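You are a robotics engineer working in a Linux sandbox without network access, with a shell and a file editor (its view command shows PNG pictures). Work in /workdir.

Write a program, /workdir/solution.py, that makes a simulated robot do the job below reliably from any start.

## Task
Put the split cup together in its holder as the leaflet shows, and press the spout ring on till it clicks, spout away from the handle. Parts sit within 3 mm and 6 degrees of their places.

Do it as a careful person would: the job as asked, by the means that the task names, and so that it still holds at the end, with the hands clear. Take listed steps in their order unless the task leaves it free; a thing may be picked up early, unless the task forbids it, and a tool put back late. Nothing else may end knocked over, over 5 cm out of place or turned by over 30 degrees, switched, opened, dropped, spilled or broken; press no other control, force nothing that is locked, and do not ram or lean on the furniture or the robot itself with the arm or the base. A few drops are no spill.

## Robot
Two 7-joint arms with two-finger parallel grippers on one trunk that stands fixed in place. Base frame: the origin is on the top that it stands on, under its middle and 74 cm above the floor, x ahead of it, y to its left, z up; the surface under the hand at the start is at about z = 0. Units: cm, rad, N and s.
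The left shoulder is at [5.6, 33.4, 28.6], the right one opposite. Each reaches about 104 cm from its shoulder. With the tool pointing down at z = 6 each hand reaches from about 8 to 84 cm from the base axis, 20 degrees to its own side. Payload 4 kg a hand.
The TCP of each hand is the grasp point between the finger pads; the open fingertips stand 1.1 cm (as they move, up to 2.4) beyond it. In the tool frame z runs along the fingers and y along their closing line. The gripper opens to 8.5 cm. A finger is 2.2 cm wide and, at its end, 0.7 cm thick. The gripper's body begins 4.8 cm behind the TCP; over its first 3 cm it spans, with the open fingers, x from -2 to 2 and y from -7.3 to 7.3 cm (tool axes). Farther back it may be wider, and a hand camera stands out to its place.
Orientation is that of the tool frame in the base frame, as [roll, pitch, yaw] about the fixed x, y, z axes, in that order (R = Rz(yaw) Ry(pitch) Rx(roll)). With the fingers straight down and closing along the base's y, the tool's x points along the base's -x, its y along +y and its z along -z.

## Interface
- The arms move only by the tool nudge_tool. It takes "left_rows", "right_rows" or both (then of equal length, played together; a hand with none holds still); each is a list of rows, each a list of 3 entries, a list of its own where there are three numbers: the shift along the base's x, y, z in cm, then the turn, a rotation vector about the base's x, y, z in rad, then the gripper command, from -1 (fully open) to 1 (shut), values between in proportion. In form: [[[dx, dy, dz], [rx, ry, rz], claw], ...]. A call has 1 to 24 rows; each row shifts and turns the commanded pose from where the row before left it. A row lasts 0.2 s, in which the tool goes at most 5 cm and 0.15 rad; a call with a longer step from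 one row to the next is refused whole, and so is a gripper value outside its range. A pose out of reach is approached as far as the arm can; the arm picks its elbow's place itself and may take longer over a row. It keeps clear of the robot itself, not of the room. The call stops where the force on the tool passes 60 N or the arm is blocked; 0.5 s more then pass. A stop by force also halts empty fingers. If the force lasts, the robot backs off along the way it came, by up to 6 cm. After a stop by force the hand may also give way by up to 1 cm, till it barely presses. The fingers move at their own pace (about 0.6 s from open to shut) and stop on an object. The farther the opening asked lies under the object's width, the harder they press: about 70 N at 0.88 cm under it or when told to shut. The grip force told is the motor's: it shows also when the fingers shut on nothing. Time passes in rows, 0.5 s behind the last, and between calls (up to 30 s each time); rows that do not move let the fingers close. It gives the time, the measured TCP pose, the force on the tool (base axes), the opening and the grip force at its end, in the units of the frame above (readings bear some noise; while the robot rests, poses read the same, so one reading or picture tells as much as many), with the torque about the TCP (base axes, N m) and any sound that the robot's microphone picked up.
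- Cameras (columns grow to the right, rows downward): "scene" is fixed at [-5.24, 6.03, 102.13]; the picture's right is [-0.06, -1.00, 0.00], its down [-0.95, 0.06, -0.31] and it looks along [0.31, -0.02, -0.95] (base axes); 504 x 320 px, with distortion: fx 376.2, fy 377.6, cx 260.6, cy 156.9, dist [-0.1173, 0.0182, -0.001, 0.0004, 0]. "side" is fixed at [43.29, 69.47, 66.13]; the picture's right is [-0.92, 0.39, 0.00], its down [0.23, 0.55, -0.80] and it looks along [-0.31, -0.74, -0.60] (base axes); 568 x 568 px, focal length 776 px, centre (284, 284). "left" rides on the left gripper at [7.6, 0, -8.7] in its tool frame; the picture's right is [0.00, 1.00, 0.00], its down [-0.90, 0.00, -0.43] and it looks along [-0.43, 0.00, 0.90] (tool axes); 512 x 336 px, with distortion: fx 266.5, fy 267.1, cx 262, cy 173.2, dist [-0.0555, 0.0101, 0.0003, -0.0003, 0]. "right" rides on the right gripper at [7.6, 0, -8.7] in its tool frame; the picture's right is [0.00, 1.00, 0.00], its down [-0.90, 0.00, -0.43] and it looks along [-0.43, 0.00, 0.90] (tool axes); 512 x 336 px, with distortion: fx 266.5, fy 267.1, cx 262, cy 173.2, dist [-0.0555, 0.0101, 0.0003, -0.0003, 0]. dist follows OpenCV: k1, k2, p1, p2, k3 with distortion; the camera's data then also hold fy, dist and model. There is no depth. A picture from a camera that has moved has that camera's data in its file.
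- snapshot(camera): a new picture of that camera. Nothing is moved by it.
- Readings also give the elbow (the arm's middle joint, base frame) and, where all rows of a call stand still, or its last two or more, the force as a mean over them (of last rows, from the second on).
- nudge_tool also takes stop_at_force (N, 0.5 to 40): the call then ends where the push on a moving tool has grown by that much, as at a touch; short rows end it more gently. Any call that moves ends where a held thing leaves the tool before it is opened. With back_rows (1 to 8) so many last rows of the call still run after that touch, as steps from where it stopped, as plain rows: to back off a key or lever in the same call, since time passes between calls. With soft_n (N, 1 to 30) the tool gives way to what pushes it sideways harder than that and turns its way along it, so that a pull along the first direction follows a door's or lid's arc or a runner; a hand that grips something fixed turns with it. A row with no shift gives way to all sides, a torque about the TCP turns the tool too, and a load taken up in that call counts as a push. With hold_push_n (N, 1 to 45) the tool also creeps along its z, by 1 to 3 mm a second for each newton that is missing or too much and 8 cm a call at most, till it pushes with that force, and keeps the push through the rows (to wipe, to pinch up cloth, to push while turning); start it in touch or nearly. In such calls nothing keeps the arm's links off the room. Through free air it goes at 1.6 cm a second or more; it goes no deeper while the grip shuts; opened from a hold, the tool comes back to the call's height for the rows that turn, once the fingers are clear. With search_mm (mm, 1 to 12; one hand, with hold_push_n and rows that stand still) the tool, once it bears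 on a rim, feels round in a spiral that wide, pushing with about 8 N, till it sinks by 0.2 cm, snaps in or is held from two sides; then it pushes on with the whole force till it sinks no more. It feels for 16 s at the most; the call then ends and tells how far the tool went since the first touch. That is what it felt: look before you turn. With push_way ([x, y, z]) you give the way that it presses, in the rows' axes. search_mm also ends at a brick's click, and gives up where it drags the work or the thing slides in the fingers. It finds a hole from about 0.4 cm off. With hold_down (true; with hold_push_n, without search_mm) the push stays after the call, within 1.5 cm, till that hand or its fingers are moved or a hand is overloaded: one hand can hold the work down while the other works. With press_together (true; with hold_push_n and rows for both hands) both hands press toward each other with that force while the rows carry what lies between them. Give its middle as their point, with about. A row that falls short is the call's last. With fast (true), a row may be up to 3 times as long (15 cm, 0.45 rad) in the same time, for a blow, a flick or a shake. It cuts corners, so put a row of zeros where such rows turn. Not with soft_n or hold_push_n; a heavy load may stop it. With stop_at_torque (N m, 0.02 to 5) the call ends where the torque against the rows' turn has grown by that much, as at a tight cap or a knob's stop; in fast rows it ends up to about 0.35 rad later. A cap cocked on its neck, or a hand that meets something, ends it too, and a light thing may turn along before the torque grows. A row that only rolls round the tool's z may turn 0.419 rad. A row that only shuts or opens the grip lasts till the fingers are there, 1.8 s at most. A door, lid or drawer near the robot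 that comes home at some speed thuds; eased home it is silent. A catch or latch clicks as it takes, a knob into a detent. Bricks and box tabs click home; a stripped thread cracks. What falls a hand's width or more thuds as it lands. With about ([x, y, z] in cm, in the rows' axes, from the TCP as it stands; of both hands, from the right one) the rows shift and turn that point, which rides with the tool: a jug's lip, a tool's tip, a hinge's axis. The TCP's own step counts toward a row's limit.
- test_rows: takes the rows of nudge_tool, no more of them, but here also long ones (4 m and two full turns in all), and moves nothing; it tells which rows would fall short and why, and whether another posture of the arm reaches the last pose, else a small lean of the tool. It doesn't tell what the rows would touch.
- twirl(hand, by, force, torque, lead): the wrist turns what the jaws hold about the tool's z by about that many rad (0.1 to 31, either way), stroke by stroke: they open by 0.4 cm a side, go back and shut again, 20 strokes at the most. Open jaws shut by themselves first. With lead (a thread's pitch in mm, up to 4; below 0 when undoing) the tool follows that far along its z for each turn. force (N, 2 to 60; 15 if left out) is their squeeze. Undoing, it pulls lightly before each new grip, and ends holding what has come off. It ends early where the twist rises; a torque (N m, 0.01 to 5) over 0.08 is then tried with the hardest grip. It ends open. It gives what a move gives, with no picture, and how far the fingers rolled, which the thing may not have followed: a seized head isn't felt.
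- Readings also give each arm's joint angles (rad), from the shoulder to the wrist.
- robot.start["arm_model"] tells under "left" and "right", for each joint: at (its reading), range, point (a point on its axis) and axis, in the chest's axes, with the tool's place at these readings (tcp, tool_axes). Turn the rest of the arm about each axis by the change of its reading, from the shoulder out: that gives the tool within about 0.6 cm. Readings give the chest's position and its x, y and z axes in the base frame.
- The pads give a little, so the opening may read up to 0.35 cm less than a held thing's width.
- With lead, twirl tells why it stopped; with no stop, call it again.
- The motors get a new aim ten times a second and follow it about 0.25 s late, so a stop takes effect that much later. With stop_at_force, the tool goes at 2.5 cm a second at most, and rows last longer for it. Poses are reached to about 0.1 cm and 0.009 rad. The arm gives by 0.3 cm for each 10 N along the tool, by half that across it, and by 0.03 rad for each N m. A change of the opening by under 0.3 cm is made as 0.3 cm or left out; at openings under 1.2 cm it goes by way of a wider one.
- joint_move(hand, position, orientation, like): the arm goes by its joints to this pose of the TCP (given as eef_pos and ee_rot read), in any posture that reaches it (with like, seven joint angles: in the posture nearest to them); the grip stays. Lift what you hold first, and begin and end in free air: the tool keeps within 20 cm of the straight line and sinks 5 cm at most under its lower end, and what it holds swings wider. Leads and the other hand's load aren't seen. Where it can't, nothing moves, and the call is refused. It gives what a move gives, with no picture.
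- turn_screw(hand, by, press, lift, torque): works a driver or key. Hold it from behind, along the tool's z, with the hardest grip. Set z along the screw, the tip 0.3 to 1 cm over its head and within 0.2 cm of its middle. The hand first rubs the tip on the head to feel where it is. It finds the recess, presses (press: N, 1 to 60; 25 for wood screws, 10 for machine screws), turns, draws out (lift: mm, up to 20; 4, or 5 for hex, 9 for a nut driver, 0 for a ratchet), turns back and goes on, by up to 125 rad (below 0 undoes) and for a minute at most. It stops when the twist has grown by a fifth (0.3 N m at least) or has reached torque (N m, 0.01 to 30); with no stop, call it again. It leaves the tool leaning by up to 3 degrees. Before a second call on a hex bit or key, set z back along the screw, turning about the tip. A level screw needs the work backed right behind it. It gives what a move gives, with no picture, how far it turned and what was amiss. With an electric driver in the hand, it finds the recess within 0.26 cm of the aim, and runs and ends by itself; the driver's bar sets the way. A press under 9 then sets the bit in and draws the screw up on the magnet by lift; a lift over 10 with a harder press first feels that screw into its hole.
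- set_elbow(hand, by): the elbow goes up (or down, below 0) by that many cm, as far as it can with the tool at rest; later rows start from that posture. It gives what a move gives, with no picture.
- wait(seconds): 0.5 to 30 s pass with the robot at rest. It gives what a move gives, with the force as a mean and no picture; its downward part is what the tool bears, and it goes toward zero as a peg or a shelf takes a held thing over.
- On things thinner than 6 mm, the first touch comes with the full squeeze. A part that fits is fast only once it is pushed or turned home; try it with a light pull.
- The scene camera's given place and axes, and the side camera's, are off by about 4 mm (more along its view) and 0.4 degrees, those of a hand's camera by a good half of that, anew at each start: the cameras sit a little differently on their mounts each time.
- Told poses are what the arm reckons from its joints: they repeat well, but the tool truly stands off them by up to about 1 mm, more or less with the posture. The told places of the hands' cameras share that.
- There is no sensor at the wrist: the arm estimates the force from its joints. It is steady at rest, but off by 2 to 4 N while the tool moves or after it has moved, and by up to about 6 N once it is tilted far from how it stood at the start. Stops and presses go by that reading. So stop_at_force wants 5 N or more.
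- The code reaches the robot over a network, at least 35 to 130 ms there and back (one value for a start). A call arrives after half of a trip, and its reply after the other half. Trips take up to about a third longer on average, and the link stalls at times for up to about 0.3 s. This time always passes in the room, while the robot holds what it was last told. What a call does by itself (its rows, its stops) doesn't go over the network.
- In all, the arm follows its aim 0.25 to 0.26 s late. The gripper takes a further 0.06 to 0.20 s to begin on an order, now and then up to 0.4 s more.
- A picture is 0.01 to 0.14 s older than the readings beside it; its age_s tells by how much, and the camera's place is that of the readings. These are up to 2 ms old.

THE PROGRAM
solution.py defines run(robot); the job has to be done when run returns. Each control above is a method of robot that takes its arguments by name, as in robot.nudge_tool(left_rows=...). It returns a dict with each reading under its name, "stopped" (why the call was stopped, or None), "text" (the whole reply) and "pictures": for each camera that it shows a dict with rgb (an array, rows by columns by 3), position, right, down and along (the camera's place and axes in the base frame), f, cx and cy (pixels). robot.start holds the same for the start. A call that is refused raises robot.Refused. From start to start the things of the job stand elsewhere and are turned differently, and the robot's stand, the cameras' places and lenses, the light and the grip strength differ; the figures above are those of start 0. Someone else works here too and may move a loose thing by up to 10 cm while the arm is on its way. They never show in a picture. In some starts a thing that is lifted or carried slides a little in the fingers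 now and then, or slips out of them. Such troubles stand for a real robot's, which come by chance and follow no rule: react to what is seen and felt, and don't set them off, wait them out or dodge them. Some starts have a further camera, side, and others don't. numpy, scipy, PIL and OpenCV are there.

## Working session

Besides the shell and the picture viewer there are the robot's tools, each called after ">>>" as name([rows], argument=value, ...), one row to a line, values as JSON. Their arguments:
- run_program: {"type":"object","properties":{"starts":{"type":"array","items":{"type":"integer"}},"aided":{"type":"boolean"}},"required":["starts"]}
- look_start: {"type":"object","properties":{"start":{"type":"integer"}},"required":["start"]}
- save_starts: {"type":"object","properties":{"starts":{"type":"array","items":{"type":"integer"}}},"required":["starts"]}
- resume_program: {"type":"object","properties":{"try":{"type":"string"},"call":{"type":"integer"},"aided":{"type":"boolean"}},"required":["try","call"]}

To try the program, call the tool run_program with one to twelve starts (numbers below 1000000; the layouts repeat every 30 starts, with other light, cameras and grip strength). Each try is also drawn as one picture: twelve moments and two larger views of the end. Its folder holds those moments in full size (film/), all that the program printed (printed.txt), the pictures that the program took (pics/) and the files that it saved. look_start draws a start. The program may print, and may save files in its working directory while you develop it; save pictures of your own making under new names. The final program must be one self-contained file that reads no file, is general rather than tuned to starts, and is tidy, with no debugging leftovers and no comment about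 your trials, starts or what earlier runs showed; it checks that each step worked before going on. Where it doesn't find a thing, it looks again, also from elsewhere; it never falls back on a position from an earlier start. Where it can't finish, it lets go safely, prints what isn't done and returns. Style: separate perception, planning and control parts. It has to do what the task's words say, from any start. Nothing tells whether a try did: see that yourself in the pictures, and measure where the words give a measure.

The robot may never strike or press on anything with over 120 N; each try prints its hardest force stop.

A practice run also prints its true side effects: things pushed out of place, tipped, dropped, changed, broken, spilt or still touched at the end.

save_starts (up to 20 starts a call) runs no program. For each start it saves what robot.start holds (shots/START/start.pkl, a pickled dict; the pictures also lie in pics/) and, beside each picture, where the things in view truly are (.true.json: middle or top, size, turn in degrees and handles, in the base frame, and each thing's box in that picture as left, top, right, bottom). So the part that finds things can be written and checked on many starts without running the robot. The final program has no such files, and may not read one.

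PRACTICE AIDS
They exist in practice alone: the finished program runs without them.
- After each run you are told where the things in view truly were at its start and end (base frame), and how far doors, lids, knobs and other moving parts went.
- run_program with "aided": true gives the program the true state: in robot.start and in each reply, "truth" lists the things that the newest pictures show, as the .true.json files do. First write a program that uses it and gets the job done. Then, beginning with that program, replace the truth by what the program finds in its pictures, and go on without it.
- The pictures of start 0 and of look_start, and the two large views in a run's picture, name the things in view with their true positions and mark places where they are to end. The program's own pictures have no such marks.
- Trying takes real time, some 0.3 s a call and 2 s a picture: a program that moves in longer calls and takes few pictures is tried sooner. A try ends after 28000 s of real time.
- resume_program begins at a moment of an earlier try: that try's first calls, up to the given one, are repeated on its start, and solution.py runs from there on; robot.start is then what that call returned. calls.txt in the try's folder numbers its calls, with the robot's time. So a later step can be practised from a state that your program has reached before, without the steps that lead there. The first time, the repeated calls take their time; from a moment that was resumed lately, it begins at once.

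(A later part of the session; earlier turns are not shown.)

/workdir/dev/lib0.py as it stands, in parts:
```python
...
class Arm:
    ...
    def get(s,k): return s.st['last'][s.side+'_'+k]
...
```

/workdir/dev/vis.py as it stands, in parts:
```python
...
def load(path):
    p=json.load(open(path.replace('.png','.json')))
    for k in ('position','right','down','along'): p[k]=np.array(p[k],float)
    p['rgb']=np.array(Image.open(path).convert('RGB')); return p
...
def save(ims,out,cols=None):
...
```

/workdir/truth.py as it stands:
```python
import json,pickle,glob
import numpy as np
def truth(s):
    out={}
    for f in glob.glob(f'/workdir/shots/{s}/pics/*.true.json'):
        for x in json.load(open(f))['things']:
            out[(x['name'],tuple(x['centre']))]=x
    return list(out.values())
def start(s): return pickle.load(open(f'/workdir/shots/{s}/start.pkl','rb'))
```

View /workdir/v/a.png

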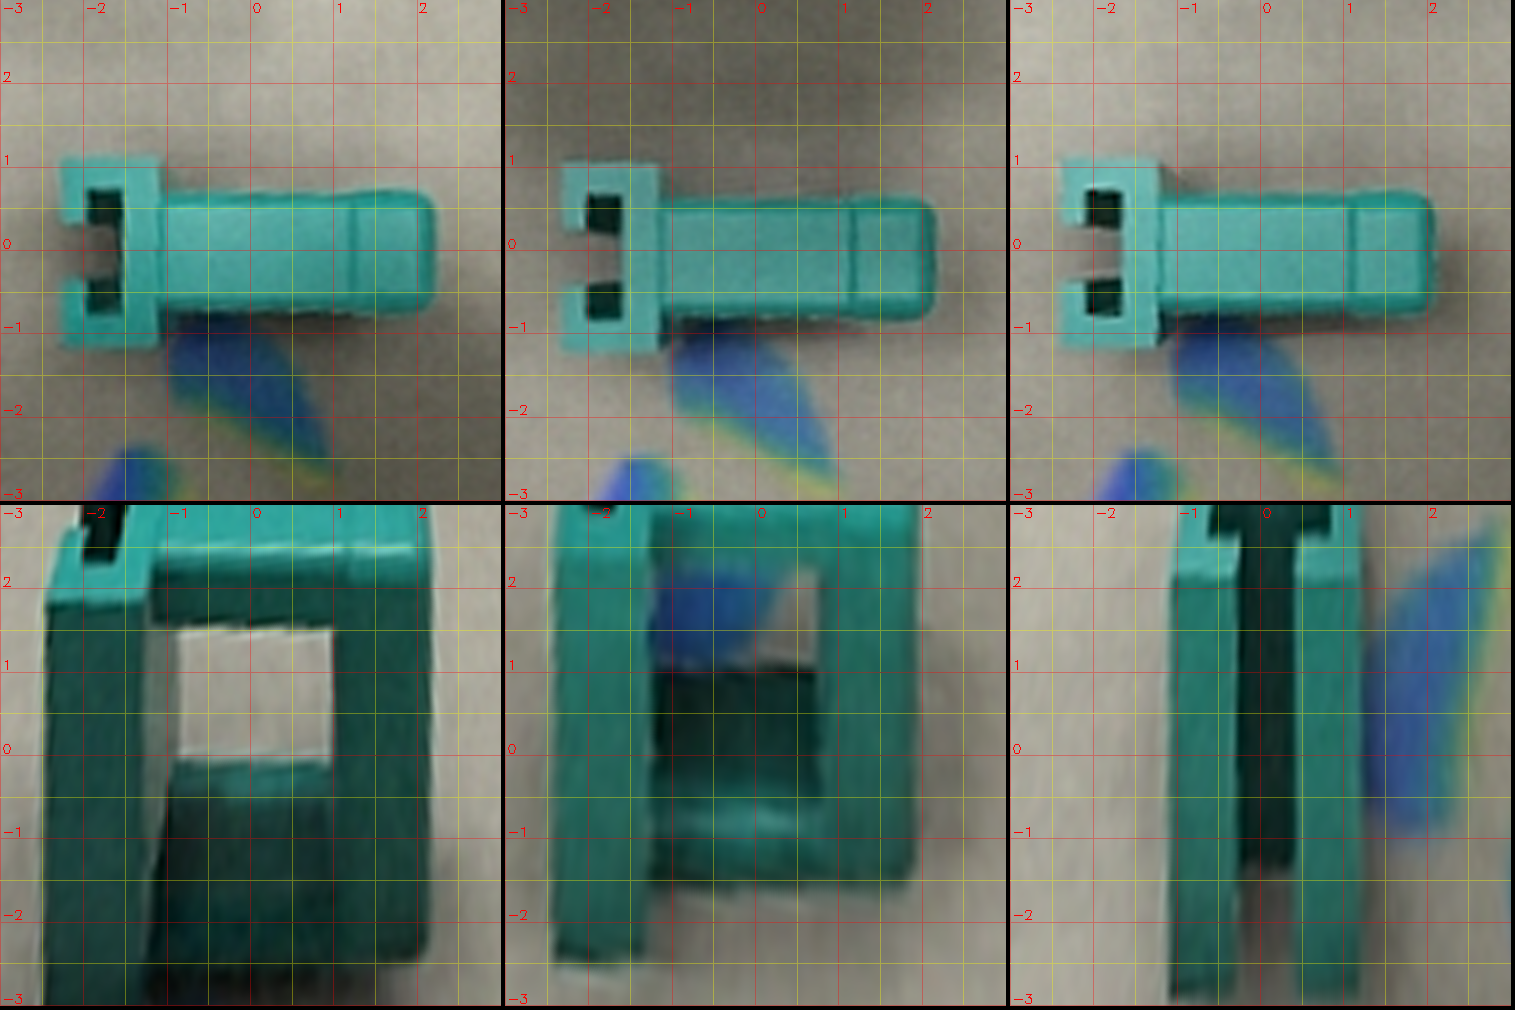

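View /workdir/v/b.png

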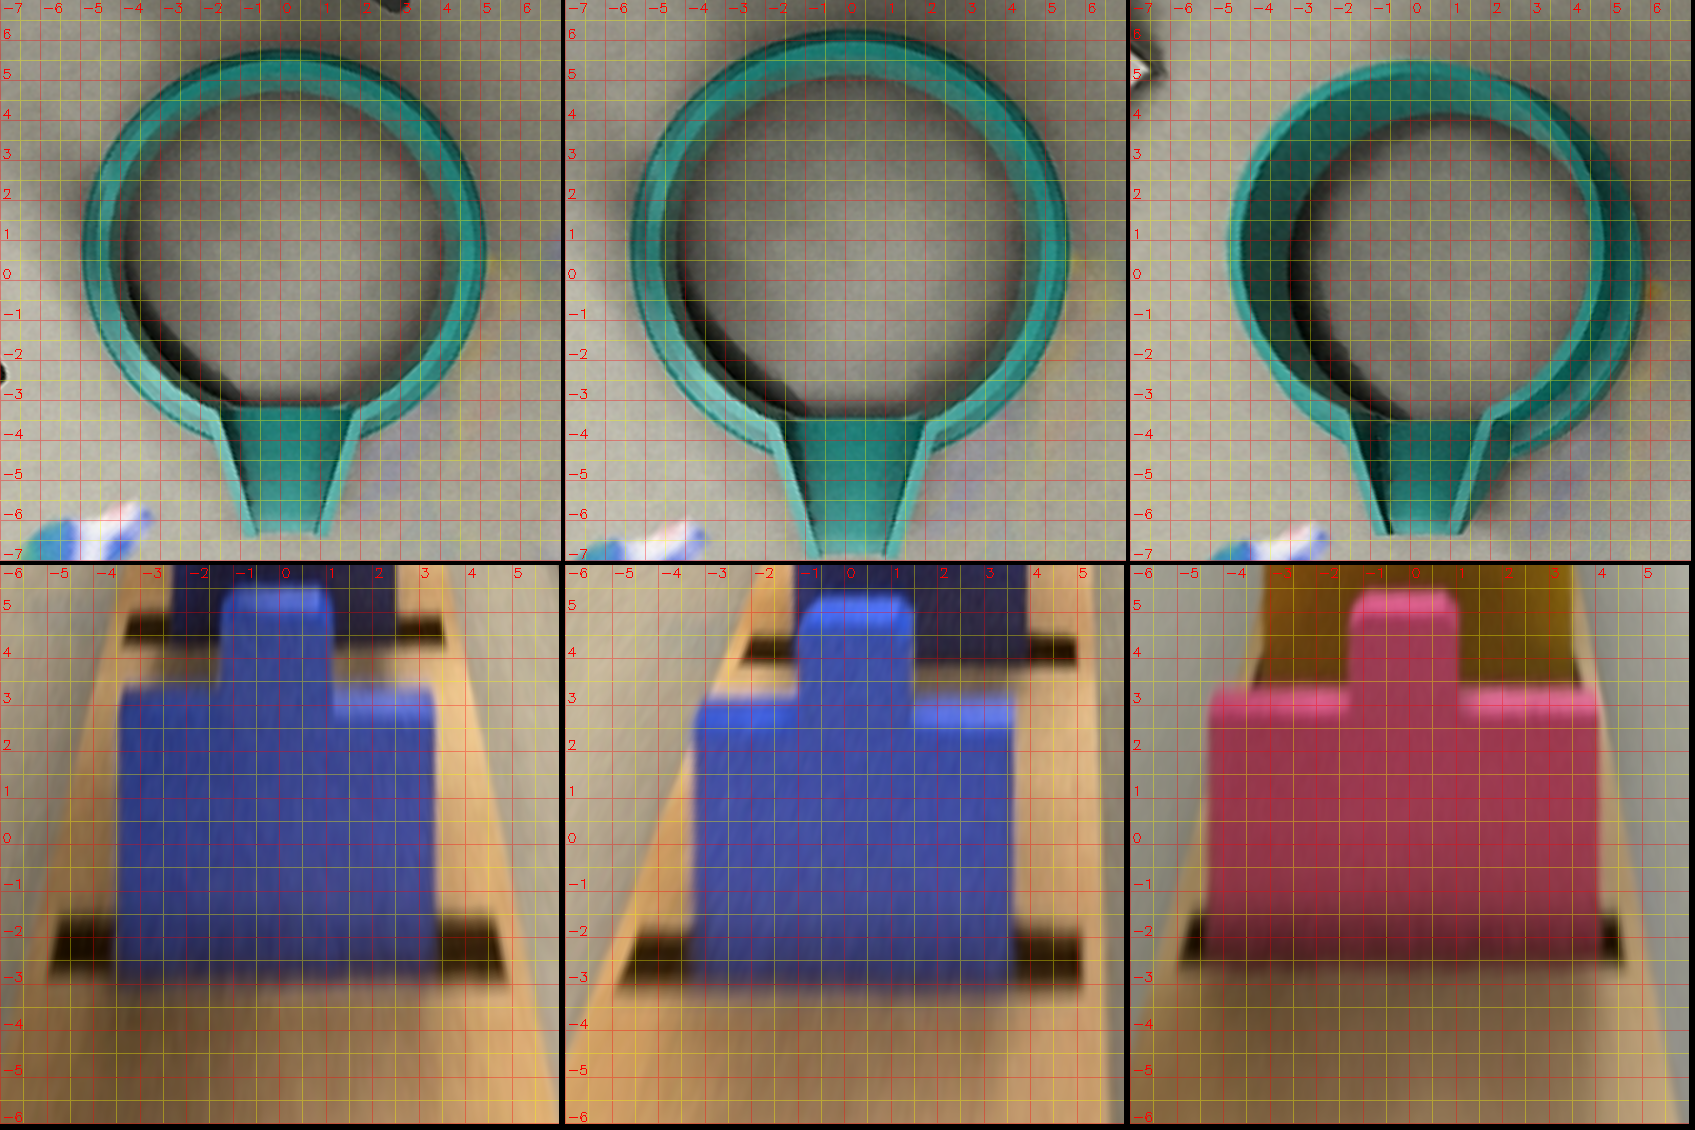

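```bash
mkdir -p /workdir/src; cd /workdir; cat > src/a_geometry.py <<'E'
"""Assemble the split cup: five dividers, the handle, then the spout ring.

Units are cm, rad and N. Poses are 4 x 4 matrices in the base frame, unless named otherwise.
The file has five parts: geometry, perception, planning, control and the job itself.
"""
import cv2
import numpy as np
from scipy.spatial import ConvexHull
from scipy.spatial.transform import Rotation

# =====================================================================================
# Geometry
# =====================================================================================

UP = np.array([0.0, 0.0, 1.0])


def pose(at=(0, 0, 0), turn=(0, 0, 0)):
    matrix = np.eye(4)
    matrix[:3, :3] = Rotation.from_rotvec(turn).as_matrix()
    matrix[:3, 3] = at
    return matrix


def upright(x, y, yaw, z=0.0):
    return pose((x, y, z), (0, 0, yaw))


def shifted(frame, by):
    return pose(by) @ frame


def apply(frame, points):
    return np.asarray(points, float) @ frame[:3, :3].T + frame[:3, 3]


def inverse(frame):
    return np.linalg.inv(frame)


def yaw_of(frame):
    return np.arctan2(frame[1, 0], frame[0, 0])


def wrap(angle):
    return (angle + np.pi) % (2 * np.pi) - np.pi


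def unit(vectors):
    return vectors / (np.linalg.norm(vectors, axis=-1, keepdims=True) + 1e-12)


def turn_between(a, b):
    """Rotation vector, in the outer frame, that takes pose a's axes to pose b's."""
    return Rotation.from_matrix(b[:3, :3] @ a[:3, :3].T).as_rotvec()


def gap_between(a, b):
    """Distance and angle between two poses."""
    return np.linalg.norm(a[:3, 3] - b[:3, 3]), np.linalg.norm(turn_between(a, b))


def box(xs, ys, zs, bevel=0.0):
    """Corners of a box, with all edges bevelled if asked."""
    corners = np.array([(x, y, z) for x in xs for y in ys for z in zs], float)
    if not bevel:
        return corners
    inward = np.sign(corners.mean(0) - corners) * bevel
    return np.vstack([corners + inward * (1 - axis) for axis in np.eye(3)])


def revolve(profile, angles):
    """Corners of the solid swept by (radius, z) points over the angles."""
    return np.array([(r * np.cos(a), r * np.sin(a), z) for r, z in profile for a in angles])


def cylinder(radius, zs, sides=24):
    return revolve([(radius, z) for z in zs], np.arange(sides) * 2 * np.pi / sides)


class Shape:
    """A union of convex solids, with sample points along its edges."""

    def __init__(self, solids, spacing=0.25):
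        self.corners = np.vstack(solids)
        faces, samples = [], []
        for solid in solids:
            hull = ConvexHull(solid)
            faces.append(np.unique(hull.equations.round(6), axis=0))
            samples += self._edge_samples(hull, spacing)
        self.planes = np.tile([0.0, 0.0, 0.0, -1e3], (len(faces), max(map(len, faces)), 1))
        for padded, planes in zip(self.planes, faces):
            padded[:len(planes)] = planes
        samples = np.array(samples)
        beside = samples[:, 0] + 0.01 * unit(samples[:, 2] + samples[:, 3])
        samples = samples[self.distance(beside) > 1e-3]
        self.points, self.tangents, self.normals_a, self.normals_b = samples.transpose(1, 0, 2)

    @staticmethod
    def _edge_samples(hull, spacing):
        samples = []
        for i, neighbours in enumerate(hull.neighbors):
            for k, j in enumerate(neighbours):
                first, second = hull.equations[i, :3], hull.equations[j, :3]
                if j < i or first @ second > 0.9999:
                    continue
                a, b = hull.points[np.delete(hull.simplices[i], k)]
                count = int(np.linalg.norm(b - a) / spacing + 0.3)
                samples += [(a + (b - a) * (n + 0.5) / count, unit(b - a), first, second)
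                            for n in range(count)]
        return samples

    def distance(self, points):
        """Signed distance of points from the shape; too small rather than too large."""
        heights = self.planes[..., :3] @ np.transpose(points) + self.planes[..., 3:]
        return heights.max(1).min(0)

    def first_hit(self, eye, points, margin=0.0):
        """Where rays from the eye through the points enter the shape (1 is at the point)."""
        start = (self.planes[..., :3] @ eye + self.planes[..., 3] - margin)[..., None]
        slope = self.planes[..., :3] @ (points - eye).T
        slope[np.abs(slope) < 1e-9] = 1e-9
        crossing = -start / slope
        enter = np.where(slope < 0, crossing, 0).max(1)
        leave = np.where(slope > 0, crossing, np.inf).min(1)
        return np.where(enter < leave, enter, np.inf).min(0)

    def outline(self, eye, pixel_angle):
        """Points of the silhouette seen from the eye, and the way out of the shape at each."""
        sight = eye - self.points
        on = (np.sum(sight * self.normals_a, 1) > 0) != (np.sum(sight * self.normals_b, 1) > 0)
        points, sight = self.points[on], sight[on]
        out = unit(np.cross(sight, self.tangents[on]))
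        out *= np.sign(np.sum(out * (self.normals_a + self.normals_b)[on], 1))[:, None]
        pixel = out * np.linalg.norm(sight, axis=1)[:, None] * pixel_angle
        free = np.abs(np.sum(unit(sight) * self.tangents[on], 1)) < 0.97
        for pixels in (0.15, 2.5):
            free[free] = np.isinf(self.first_hit(eye, (points + pixels * pixel)[free]))
        return points[free], self.tangents[on][free], out[free]
E
cat > dev/p0.py <<'E'
exec(open('/workdir/src/a_geometry.py').read())
import sys; sys.path.insert(0,'/workdir/dev')
import vis, truth_ as TR
E
cp truth.py dev/truth_.py; rm truth.py
cd dev; cat > cs.py <<'E'
from p0 import *
import matplotlib; matplotlib.use('Agg'); import matplotlib.pyplot as plt
E
python3 -c "import matplotlib; print(matplotlib.__version__)"; cat > cs.py <<'E'
from p0 import *
import glob
def wb(rgb):
    f=rgb.astype(np.float32)+4
    s=f[::4,::4].reshape(-1,3); s=s[(s.min(1)>50)&(s.max(1)<254)]
    ch=np.log(s/s[:,1:2]); m=np.median(ch,0)
    for i in range(2): m=np.median(ch[np.abs(ch-m).max(1)<0.08],0)
    return f/np.exp(m)
files=glob.glob('../runs/00[45]*/pics/0[0-7][1-9]_[lr]*.png')+[f'../shots/{s}/pics/000_{c}.png' for s in range(30) for c in ('right','scene')]
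H=np.zeros((100,360))
for f in files:
    w=wb(vis.load(f)['rgb']); hsv=cv2.cvtColor((w/255).astype(np.float32),cv2.COLOR_RGB2HSV)
    ok=hsv[...,2]>0.15
    H+=np.histogram2d(hsv[...,1][ok],hsv[...,0][ok],bins=(100,360),range=((0,1),(0,360)))[0]
im=cv2.applyColorMap((np.log1p(H)/np.log1p(H[15:].max())*255).clip(0,255).astype(np.uint8),cv2.COLORMAP_TURBO)[...,::-1]
im=cv2.resize(im,None,fx=4,fy=5,interpolation=cv2.INTER_NEAREST).copy()
for h in range(0,360,20): cv2.putText(im,str(h),(h*4,495),0,0.4,(255,255,255)); cv2.line(im,(h*4,0),(h*4,500),(90,90,90))
for s in range(0,100,10): cv2.putText(im,str(s),(400,s*5),0,0.4,(255,255,255)); cv2.line(im,(0,s*5),(1440,s*5),(90,90,90))
vis.save(im,'../v/a.png')
E
python3 cs.py
```

```text
Traceback (most recent call last):
  File "<string>", line 1, in <module>
    import matplotlib; print(matplotlib.__version__)
    ^^^^^^^^^^^^^^^^^
ModuleNotFoundError: No module named 'matplotlib'
```

View /workdir/v/a.png

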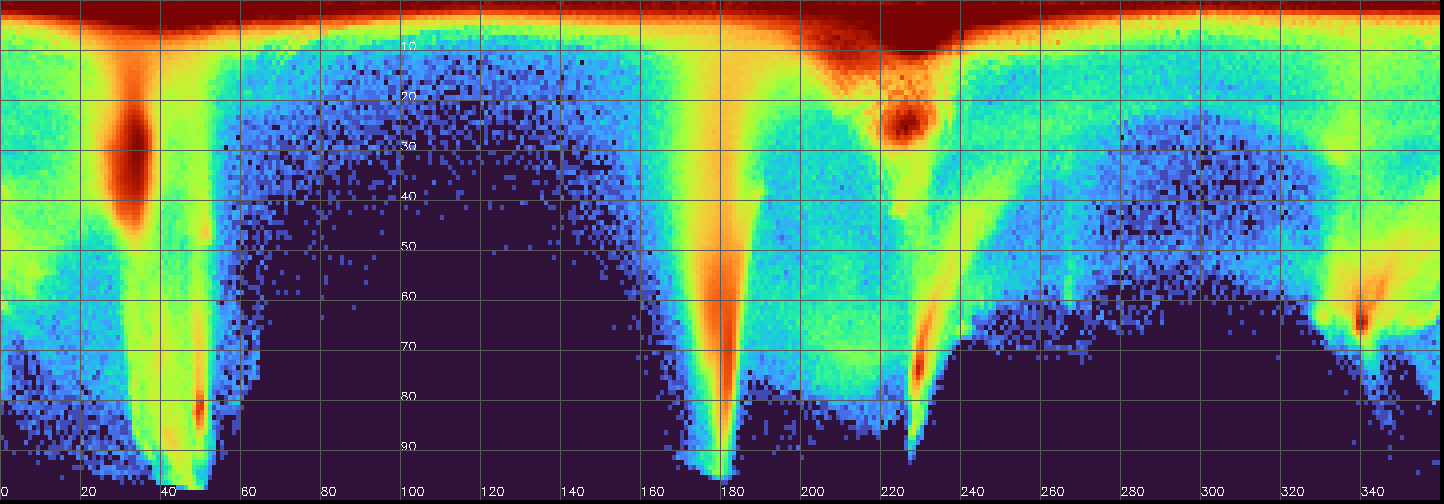

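```bash
cd /workdir; cat > src/b_models.py <<'E'


# --- The parts. Each one's origin is at the middle of its underside, z up. ------------

HOLDER_HALF, HOLDER_TOP = 7.0, 2.0
CUP_RADIUS, CUP_WALL, CUP_FLOOR, CUP_RIM = 5.0, 0.25, 0.9, 8.6
DIVIDER_BODY, DIVIDER_TOP, TAB_WIDTH = 7.5, 9.5, 2.4
DIVIDER_WIDTHS = {"yellow": 9.3, "pink": 8.7, "blue": 6.9}
HANDLE_TOP = 4.8
RING_TOP = 2.4


def divider_shape(width):
    """Flat across x; the tab stands on the middle of the upper edge."""
    sides, half = (-0.15, 0.15), TAB_WIDTH / 2
    tab = [(half, DIVIDER_BODY), (half, DIVIDER_TOP - 0.4), (half - 0.4, DIVIDER_TOP)]
    return Shape([box(sides, (-width / 2, width / 2), (0, DIVIDER_BODY)),
                  np.array([(x, s * y, z) for x in sides for s in (-1, 1) for y, z in tab])], 0.2)


def handle_shape():
    """The T-slot opens toward -y; the loop stands out toward +y."""
    tall = (0, HANDLE_TOP)
    solids = [box((-1.12, 1.12), (-1.5, -1.07), tall),
              box((-0.7, 0.7), (-1.3, 2.0), (0, 0.8), 0.1),
              box((-0.7, 0.7), (-1.3, 2.0), (HANDLE_TOP - 0.8, HANDLE_TOP), 0.1),
              box((-0.72, 0.72), (1.2, 2.2), tall, 0.14)]
    for side in (-1, 1):
        solids += [box((side * 0.76, side * 1.12), (-2.2, -1.4), tall),
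                   box((side * 0.35, side * 1.12), (-2.2, -1.92), tall)]
    return Shape(solids, 0.12)


def ring_shape(skirt=5.4, shoulder=1.2, bore=4.35, flare=4.45, lip=4.75, tip=7.0):
    """The spout points toward -y."""
    angles = np.linspace(-np.pi / 2, 1.5 * np.pi, 49)
    solids = []
    for n in range(48):
        sector = angles[n:n + 2]
        solids.append(revolve([(5.05, 0), (skirt, 0), (skirt, shoulder - 0.2), (skirt - 0.2, shoulder),
                               (5.05, shoulder)], sector))
        solids.append(revolve([(bore, shoulder - 0.3), (5.1, shoulder - 0.3), (5.1, shoulder),
                               (bore, shoulder)], sector))
        if 3 <= n < 45:
            solids.append(revolve([(bore, shoulder), (bore + 0.3, shoulder), (lip, RING_TOP),
                                   (flare, RING_TOP)], sector))
    for side in (-1, 1):
        solids.append(np.array([(side * x, y, z) for x, y, z in (
            (1.6, -4.1, shoulder), (1.85, -4.3, shoulder), (1.65, -4.1, RING_TOP), (1.9, -4.3, RING_TOP),
            (0.85, -tip, 2.0), (1.1, -tip, 2.0), (0.85, -tip, RING_TOP), (1.1, -tip, RING_TOP))]))
    solids.append(np.array([(side * x, y, z) for side in (-1, 1) for x, y, z in (
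        (1.7, -4.15, shoulder - 0.2), (1.7, -4.15, shoulder), (1.0, -tip, 2.0), (1.0, -tip, 2.2))]))
    return Shape(solids, 0.3)


DIVIDERS = {colour: divider_shape(width) for colour, width in DIVIDER_WIDTHS.items()}
HANDLE = handle_shape()
RING = ring_shape()
HOLDER = Shape([box((-HOLDER_HALF, HOLDER_HALF), (-HOLDER_HALF, HOLDER_HALF), (0, HOLDER_TOP))], 0.3)
CUP = Shape([cylinder(CUP_RADIUS, (HOLDER_TOP, CUP_RIM)), box((-1.1, 1.1), (-6.2, -4.5), (1.0, 2.8)),
             box((-0.7, 0.7), (-5.7, -4.5), (2.8, 7.6))])


# --- The gripper, in the tool frame. ---------------------------------------------------

CAMERA_AT = np.array([7.6, 0.0, -8.7])
CAMERA_PITCH = 0.445
FULL_OPENING = 8.5


def fingertip(opening):
    """How far the fingertips stand beyond the TCP; they swing out on their links as they shut."""
    return np.sqrt(5.7 ** 2 - (opening / 2 - 0.5) ** 2) - 3.2


def finger_solids(opening):
    tip, half = fingertip(opening), opening / 2
    elbow = 5.9 + 0.17 * opening
    solids = []
    for side in (-1, 1):
        solids += [box((-1.1, 1.1), (side * half, side * (half + 0.7)), (tip - 3.8, tip)),
                   box((-0.8, 0.8), (side * half, side * (half + 1.3)), (tip - 3.8, tip - 0.6))]
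        links = [(half, tip - 3.8), (half + 1.4, tip - 3.8), (half + 3.1, tip - 4.6),
                 (elbow, tip - 9.2), (0.6, -8.0)]
        solids.append(np.array([(x, side * y, z) for x in (-1.9, 1.9) for y, z in links]))
    return solids
E
cat > src/c_vision.py <<'E'


# =====================================================================================
# Perception
# =====================================================================================

# Middle and half width of the hue in degrees, then least and most saturation.
COLOURS = {"wood": (32, 17, 0.15, 0.58), "yellow": (43, 18, 0.6, 2), "pink": (348, 30, 0.33, 2),
           "blue": (238, 24, 0.34, 2), "teal": (177, 17, 0.33, 2)}
STEP = 0.5


def ramp(values, middle, width):
    return np.clip((values - middle) / width + 0.5, 0, 1)


def balanced(rgb):
    """The picture with the colour cast taken out, so that the table is grey."""
    image = rgb.astype(np.float32) + 4
    pixels = image[::4, ::4].reshape(-1, 3)
    usable = (pixels.min(1) > 50) & (pixels.max(1) < 254)
    if usable.sum() < 100:
        return image
    chroma = np.log(pixels[usable] / pixels[usable][:, 1:2])
    chroma = chroma[np.abs(chroma).max(1) < max(0.4, np.median(np.abs(chroma).max(1)))]
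    counts, reds, blues = np.histogram2d(chroma[:, 0], chroma[:, 2], 40, [(-0.4, 0.4)] * 2)
    red, blue = np.unravel_index(cv2.GaussianBlur(counts, (0, 0), 1.0).argmax(), counts.shape)
    return image / np.exp([reds[red] + 0.01, 0, blues[blue] + 0.01]).astype(np.float32)


class View:
    """One picture, with its camera's lens and place."""

    def __init__(self, picture, tool=None, opening=None, mount=None):
        self.image = balanced(picture["rgb"])
        self.focal = np.array([picture["f"], picture.get("fy", picture["f"])])
        self.centre = np.array([picture["cx"], picture["cy"]])
        self.lens = np.array(picture.get("dist", np.zeros(5)), float)
        self.told = np.eye(4)
        axes = np.column_stack([picture["right"], picture["down"], picture["along"]])
        self.told[:3, :3] = Rotation.from_matrix(axes).as_matrix()
        self.told[:3, 3] = picture["position"]
        self.camera = self.told if mount is None else self.told @ mount
        self.tool = tool
        self.blockers = [] if tool is None else [(Shape(finger_solids(opening), 5), tool)]
        self._hsv = cv2.cvtColor(cv2.GaussianBlur(self.image, (0, 0), 0.5) / 255, cv2.COLOR_RGB2HSV)
        self._maps = {}

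    def colour(self, name):
        """How much each pixel has the named colour, from 0 to 1."""
        if name not in self._maps:
            middle, half, least, most = COLOURS[name]
            hue, saturation, value = cv2.split(self._hsv)
            off = np.abs((hue - middle + 180) % 360 - 180)
            self._maps[name] = (ramp(-off, -half, 8) * ramp(saturation, least, 0.4 * min(least, 0.35))
                                * ramp(-saturation, -most, 0.1) * ramp(value, 0.07, 0.04))
        return self._maps[name]

    def pixels(self, local):
        """Pixels of points given in the camera's frame."""
        depth = np.maximum(local[..., 2], 1e-3)
        x, y = np.clip(local[..., 0] / depth, -1.6, 1.6), np.clip(local[..., 1] / depth, -1.6, 1.6)
        k1, k2, p1, p2, k3 = self.lens
        r2 = x * x + y * y
        scale = 1 + r2 * (k1 + r2 * (k2 + r2 * k3))
        bent = np.stack([x * scale + 2 * p1 * x * y + p2 * (r2 + 2 * x * x),
                         y * scale + p1 * (r2 + 2 * y * y) + 2 * p2 * x * y], -1)
        return bent * self.focal + self.centre

    def project(self, points):
        return self.pixels(apply(inverse(self.camera), points))

    def inside(self, pixels, border=0):
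        size = np.array(self.image.shape[1::-1])
        return np.all((pixels >= border) & (pixels <= size - 1 - border), -1)

    def unhidden(self, points, others=()):
        """Which points lie clear of the fingers and of the other (shape, pose) pairs."""
        clear = np.ones(len(points), bool)
        for margin, group in ((0.3, self.blockers), (0.15, others)):
            for shape, frame in group:
                back = inverse(frame)
                clear &= shape.first_hit(apply(back, self.camera[:3, 3]), apply(back, points), margin) > 1
        return clear


def sample(image, pixels):
    pixels = pixels.astype(np.float32)
    return cv2.remap(image, pixels[..., 0], pixels[..., 1], cv2.INTER_LINEAR,
                     borderMode=cv2.BORDER_REPLICATE)


def steepest_fall(profiles, allowed):
    """Index, with a fraction, and size of the steepest fall in each row."""
    offsets = np.arange(-4, 5)
    kernel = (-offsets * np.exp(-0.5 * (offsets * STEP / 0.6) ** 2)).astype(np.float32)
    fall = cv2.filter2D(profiles.astype(np.float32), -1, kernel[None] / kernel[:4].sum(),
                        borderType=cv2.BORDER_REPLICATE)
    peak = np.zeros(fall.shape, bool)
    peak[:, 1:-1] = (fall[:, 1:-1] >= fall[:, :-2]) & (fall[:, 1:-1] > fall[:, 2:])
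    merit = fall * peak * allowed
    best = np.clip(merit.argmax(1), 1, fall.shape[1] - 2)
    rows = np.arange(len(fall))
    before, at, after = (fall[rows, best + k] for k in (-1, 0, 1))
    fraction = np.clip(0.5 * (before - after) / np.minimum(before - 2 * at + after, -1e-9), -0.5, 0.5)
    return best + fraction, np.where(merit.max(1) > 0, at, 0)


class Outline:
    """The silhouette of a coloured shape."""

    def __init__(self, shape, colour, others=(), above=-np.inf):
        self.shape, self.colour, self.others, self.above = shape, colour, others, above

    def edges(self, view, eye):
        points, tangents, out = self.shape.outline(eye, 1 / view.focal[0])
        keep = points[:, 2] > self.above
        return points[keep], tangents[keep], out[keep]

    def locate(self, view, lines, offsets, reach):
        """Along each line of pixels, where the colour ends, and whether it clearly does."""
        rows = np.arange(len(lines))[:, None]
        kernel = np.array([[1, 1, 1, 1, 0, 0, 0, -1, -1, -1, -1]], np.float32) / 4
        drop = cv2.filter2D(sample(view.colour(self.colour), lines), -1, kernel,
                            borderType=cv2.BORDER_REPLICATE)
        rough = (drop * (np.abs(offsets) <= reach) * (1 - 0.4 * (offsets / reach) ** 2)).argmax(1)
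        rough = np.clip(rough, 6, len(offsets) - 7)[:, None]
        colours = sample(view.image, lines)
        inner = colours[rows, rough + np.arange(-6, -3)].mean(1)
        outer = unit(colours[rows, rough + np.arange(4, 7)].mean(1) + 8)
        own = unit(inner - np.sum(inner * outer, 1, keepdims=True) * outer)
        near = np.abs(np.arange(len(offsets)) - rough) <= 4
        index, size = steepest_fall(np.sum(colours * own[:, None], 2), near)
        return offsets[0] + index * STEP, (drop[rows, rough][:, 0] > 0.4) & (size > 1.5)


class Rim:
    """Both edges of the cup's rim, which is lighter than what lies to either side."""

    def __init__(self, others=()):
        self.others = others

    def edges(self, view, eye):
        angles = np.arange(120) * 2 * np.pi / 120
        radial = revolve([(1, 0)], angles)
        points = np.vstack([radial * CUP_RADIUS, radial * (CUP_RADIUS - CUP_WALL)]) + UP * CUP_RIM
        return points, np.tile(np.cross(UP, radial), (2, 1)), np.vstack([radial, -radial])

    def locate(self, view, lines, offsets, reach):
        light = sample(view.image, lines).min(2)
        index, size = steepest_fall(light, (np.abs(offsets) <= reach) * (1 - 0.5 * (offsets / reach) ** 2))
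        return offsets[0] + index * STEP, size > 0.04 * light.max(1)


class Match:
    """A model's edge points, each paired with the edge found beside it in a picture."""

    def __init__(self, model, view, frame, camera, reach):
        self.view = view
        to_camera = inverse(camera) @ frame
        points, tangents, out = model.edges(view, inverse(to_camera)[:3, 3])
        at, ahead, outside = (view.pixels(apply(to_camera, points + 0.02 * way))
                              for way in (0, tangents, out))
        normals = unit((ahead - at)[:, ::-1] * [1, -1])
        normals *= np.sign(np.sum(normals * (outside - at), 1))[:, None]
        seen = view.inside(at, 4) & view.unhidden(apply(view.camera @ to_camera, points), model.others)
        points, at, normals = points[seen], at[seen], normals[seen]
        self.expected = len(points)
        shift, found = np.zeros(0), np.zeros(0, bool)
        if self.expected:
            offsets = np.arange(-reach - 3, reach + 3.01, STEP)
            lines = at[:, None] + offsets[None, :, None] * normals[:, None]
            shift, found = model.locate(view, lines, offsets, reach)
        self.points, self.normals = points[found], normals[found]
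        self.targets = at[found] + shift[found, None] * self.normals

    def errors(self, frame, camera):
        at = self.view.pixels(apply(inverse(camera) @ frame, self.points))
        return np.sum((at - self.targets) * self.normals, 1)


class Fit:
    """Numbers that make models' edges fall on the pictures' edges.

    items are (model, view) pairs; place(x) gives a (model pose, camera pose) pair for each.
    spread says how far from zero each number is expected to lie. Afterwards x holds the numbers,
    support the share of each item's edge points that was confirmed and count their number.
    """

    def __init__(self, items, place, spread, reaches=(8, 5, 3, 2, 2), start=None):
        spread = np.asarray(spread, float)
        self.x = np.zeros(len(spread)) if start is None else np.array(start, float)
        for reach in reaches:
            self.matches = [Match(model, view, *poses, reach)
                            for (model, view), poses in zip(items, place(self.x))]
            for scale in (reach / 2, reach / 3, reach / 4, reach / 5):
                self._descend(place, spread, scale)
        self.places = place(self.x)
        self.count = np.array([np.sum(np.abs(match.errors(*poses)) < 1.0)
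                               for match, poses in zip(self.matches, self.places)])
        self.support = self.count / np.maximum([match.expected for match in self.matches], 1)

    def _errors(self, places):
        return np.concatenate([match.errors(*poses) for match, poses in zip(self.matches, places)])

    def _descend(self, place, spread, scale):
        errors = self._errors(place(self.x))
        slopes = np.column_stack([(self._errors(place(self.x + 1e-4 * axis)) - errors) / 1e-4
                                  for axis in np.eye(len(self.x))])
        weights = 1 / (1 + (errors / scale) ** 2) ** 2 / max(1.0, scale) ** 2
        stiffness = slopes.T @ (slopes * weights[:, None]) + np.diag(spread ** -2)
        self.x = self.x - np.linalg.solve(stiffness, slopes.T @ (weights * errors) + self.x / spread ** 2)
        self.doubt = np.sqrt(np.diag(np.linalg.inv(stiffness)))
E
cat > dev/p0.py <<'E'
import sys, glob, time; sys.path.insert(0,'/workdir/dev')
for f in sorted(glob.glob('/workdir/src/[a-e]_*.py')): exec(compile(open(f).read(),f,'exec'))
import vis, truth_ as TR
np.set_printoptions(precision=3,suppress=True,linewidth=170)
CAM=pose(CAMERA_AT); CAM[:3,:3]=np.array([[0,1,0],[-np.cos(CAMERA_PITCH),0,-np.sin(CAMERA_PITCH)],[-np.sin(CAMERA_PITCH),0,np.cos(CAMERA_PITCH)]]).T
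def lv(path,opening=8.5,mount=None):
    p=vis.load(path)
    if 'scene' in path or 'side' in path: return View(p)
    return View(p,View(p).told@inverse(CAM),opening,mount)
def draw(fit,k=3,views=None,crop=True,gain=1):
    out={}
    for m,pl in zip(fit.matches,fit.places):
        v=m.view
        if id(v) not in out: out[id(v)]=[cv2.resize(np.clip(v.image*gain,0,255).astype(np.uint8),None,fx=k,fy=k,interpolation=cv2.INTER_CUBIC),[]]
        im=out[id(v)][0]; e=m.errors(*pl)
        for t,n,ee in zip(m.targets,m.normals,e):
            a=(t+0.5)*k-0.5; b=(t+n*ee+0.5)*k-0.5
            cv2.line(im,tuple(np.round(a).astype(int)),tuple(np.round(b).astype(int)),(0,255,0) if abs(ee)<0.5 else (255,255,0) if abs(ee)<1 else (255,0,0),1)
            out[id(v)][1].append(a)
    ims=[]
    for im,p in out.values():
        if crop and len(p):
            p=np.array(p); lo=np.maximum(p.min(0)-10*k,0).astype(int); hi=(p.max(0)+10*k).astype(int); im=im[lo[1]:hi[1],lo[0]:hi[0]]
        ims.append(im)
    return ims
E
cat > dev/t1.py <<'E'
from p0 import *
def cal(files,c0,show=False):
    views=[lv(f) for f in files]
    cup=upright(*c0,0)
    items=[(m,v) for v in views for m in (Outline(HOLDER,'wood',[(CUP,cup)]),Rim())]
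    # x: cup xy,yaw ; mount 6 ; holder scale, holder height, rim radius scale, rim z, holder offset
    def place(x):
        c=upright(c0[0]+x[0],c0[1]+x[1],x[2]); M=pose(x[3:6],x[6:9])
        h=c@pose((x[13],x[14],0))@np.diag([1+x[9]/7,1+x[9]/7,1+x[10]/2,1]); r=c@np.diag([1+x[11]/5,1+x[11]/5,1+x[12]/8.6,1])
        return [(T,v.told@M) for v in views for T in (h,r)]
    for free in (1e-4,0.3):
        t=time.time()
        f=Fit(items,place,[1,1,.1,.3,.3,.4,.006,.006,.006,free,free,free,free,free,free],reaches=(12,8,5,3,2,2,2))
        print(f.x[:3],f.x[3:6],np.degrees(f.x[6:9]),f.x[9:]); print('  ',f.doubt,f.support,time.time()-t)
    if show: vis.save(draw(f),'../v/a.png',3)
    return f
if __name__=='__main__':
  P='../runs/004_start0/pics/'
  cal([P+f'{n:03d}_right.png' for n in (3,5,8,10,14,17)],(20,0))
  cal([P+f'{n:03d}_left.png' for n in (25,27,30,32,34)],(20,0))
  P='../runs/005_start6/pics/'
  cal([P+f'{n:03d}_right.png' for n in (5,8,10,12,15,21,28,32,53)],(25,5),True)
  cal([P+f'{n:03d}_left.png' for n in (63,66,71,73,75,100)],(25,5))
E
cd dev; python3 t1.py
```

```text
[-0.138  0.057  0.02 ] [-0.173 -0.221 -0.294] [-0.838  0.724 -0.558] [ 0.  0. -0.  0. -0. -0.]
   [0.009 0.009 0.002 0.033 0.03  0.016 0.001 0.001 0.001 0.    0.    0.    0.    0.    0.   ] [0.348 0.604 0.65  0.729 0.387 0.775 0.319 0.621 0.111 0.595 0.774 0.   ] 1.8790435791015625
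[-0.086  0.083  0.004] [ 0.019  0.099 -0.301] [-0.059  0.13   0.016] [ 0.153  0.178 -0.058  0.016 -0.025  0.028]
   [0.008 0.008 0.001 0.03  0.031 0.021 0.001 0.001 0.001 0.011 0.046 0.007 0.018 0.01  0.012] [1.    0.979 1.    0.896 1.    0.95  1.    0.758 0.569 0.826 0.964 0.   ] 1.7991664409637451
[0.102 0.265 0.002] [ 0.175 -0.02   0.403] [ 0.287 -0.332 -0.25 ] [ 0.  0. -0.  0.  0.  0.]
   [0.033 0.024 0.003 0.051 0.051 0.034 0.002 0.002 0.001 0.    0.    0.    0.    0.    0.   ] [0.543 0.596 0.805 0.477 0.56  0.485 0.457 0.806 0.51  0.429] 1.4728248119354248
[-0.1   -0.071 -0.002] [-0.095 -0.244  0.035] [-0.177  0.029 -0.025] [ 0.247 -0.046  0.04  -0.085 -0.001 -0.029]
   [0.036 0.056 0.002 0.054 0.066 0.067 0.002 0.002 0.001 0.017 0.043 0.014 0.035 0.019 0.032] [0.893 0.537 0.987 0.599 0.77  0.485 1.    0.526 0.876 0.473] 1.342804193496704
[-0.039 -0.066 -0.045] [-0.031 -0.253  0.253] [-0.872  0.198  0.413] [ 0.  0. -0. -0. -0. -0.]
   [0.006 0.006 0.002 0.015 0.028 0.012 0.001 0.001 0.001 0.    0.    0.    0.    0.    0.   ] [0.209 0.975 0.224 0.929 0.257 0.967 0.199 0.954 0.214 0.979 0.145 0.253 0.366 0.344 0.347 0.    0.511 0.943] 2.560703754425049
[-0.028 -0.07   0.   ] [ 0.054 -0.015  0.482] [-0.216 -0.077 -0.132] [ 0.184 -0.001 -0.058 -0.05  -0.001 -0.021]
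   [0.005 0.005 0.001 0.013 0.015 0.018 0.001 0.001 0.001 0.008 0.033 0.004 0.015 0.007 0.009] [1.    0.988 0.993 0.929 0.968 0.963 1.    0.992 0.966 0.958 1.    0.909 1.    0.768 1.    0.5   0.991 0.991] 2.4306704998016357
[0.131 0.303 0.006] [-0.093  0.269  0.193] [ 0.484  0.448 -0.093] [ 0.  0. -0. -0.  0.  0.]
   [0.04  0.022 0.003 0.057 0.03  0.03  0.001 0.001 0.002 0.    0.    0.    0.    0.    0.   ] [0.98  0.738 1.    0.675 0.987 0.404 0.949 0.35  0.684 0.825 0.531 0.458] 1.295029640197754
[-0.057 -0.205 -0.002] [ 0.202  0.051 -0.38 ] [ 0.107 -0.056  0.312] [ 0.225  0.006 -0.001  0.072 -0.004 -0.029]
   [0.037 0.034 0.002 0.057 0.028 0.045 0.001 0.001 0.001 0.015 0.037 0.011 0.03  0.016 0.028] [1.    0.753 0.991 0.696 0.994 0.558 1.    0.702 0.99  0.787 0.976 0.767] 1.404256820678711
```

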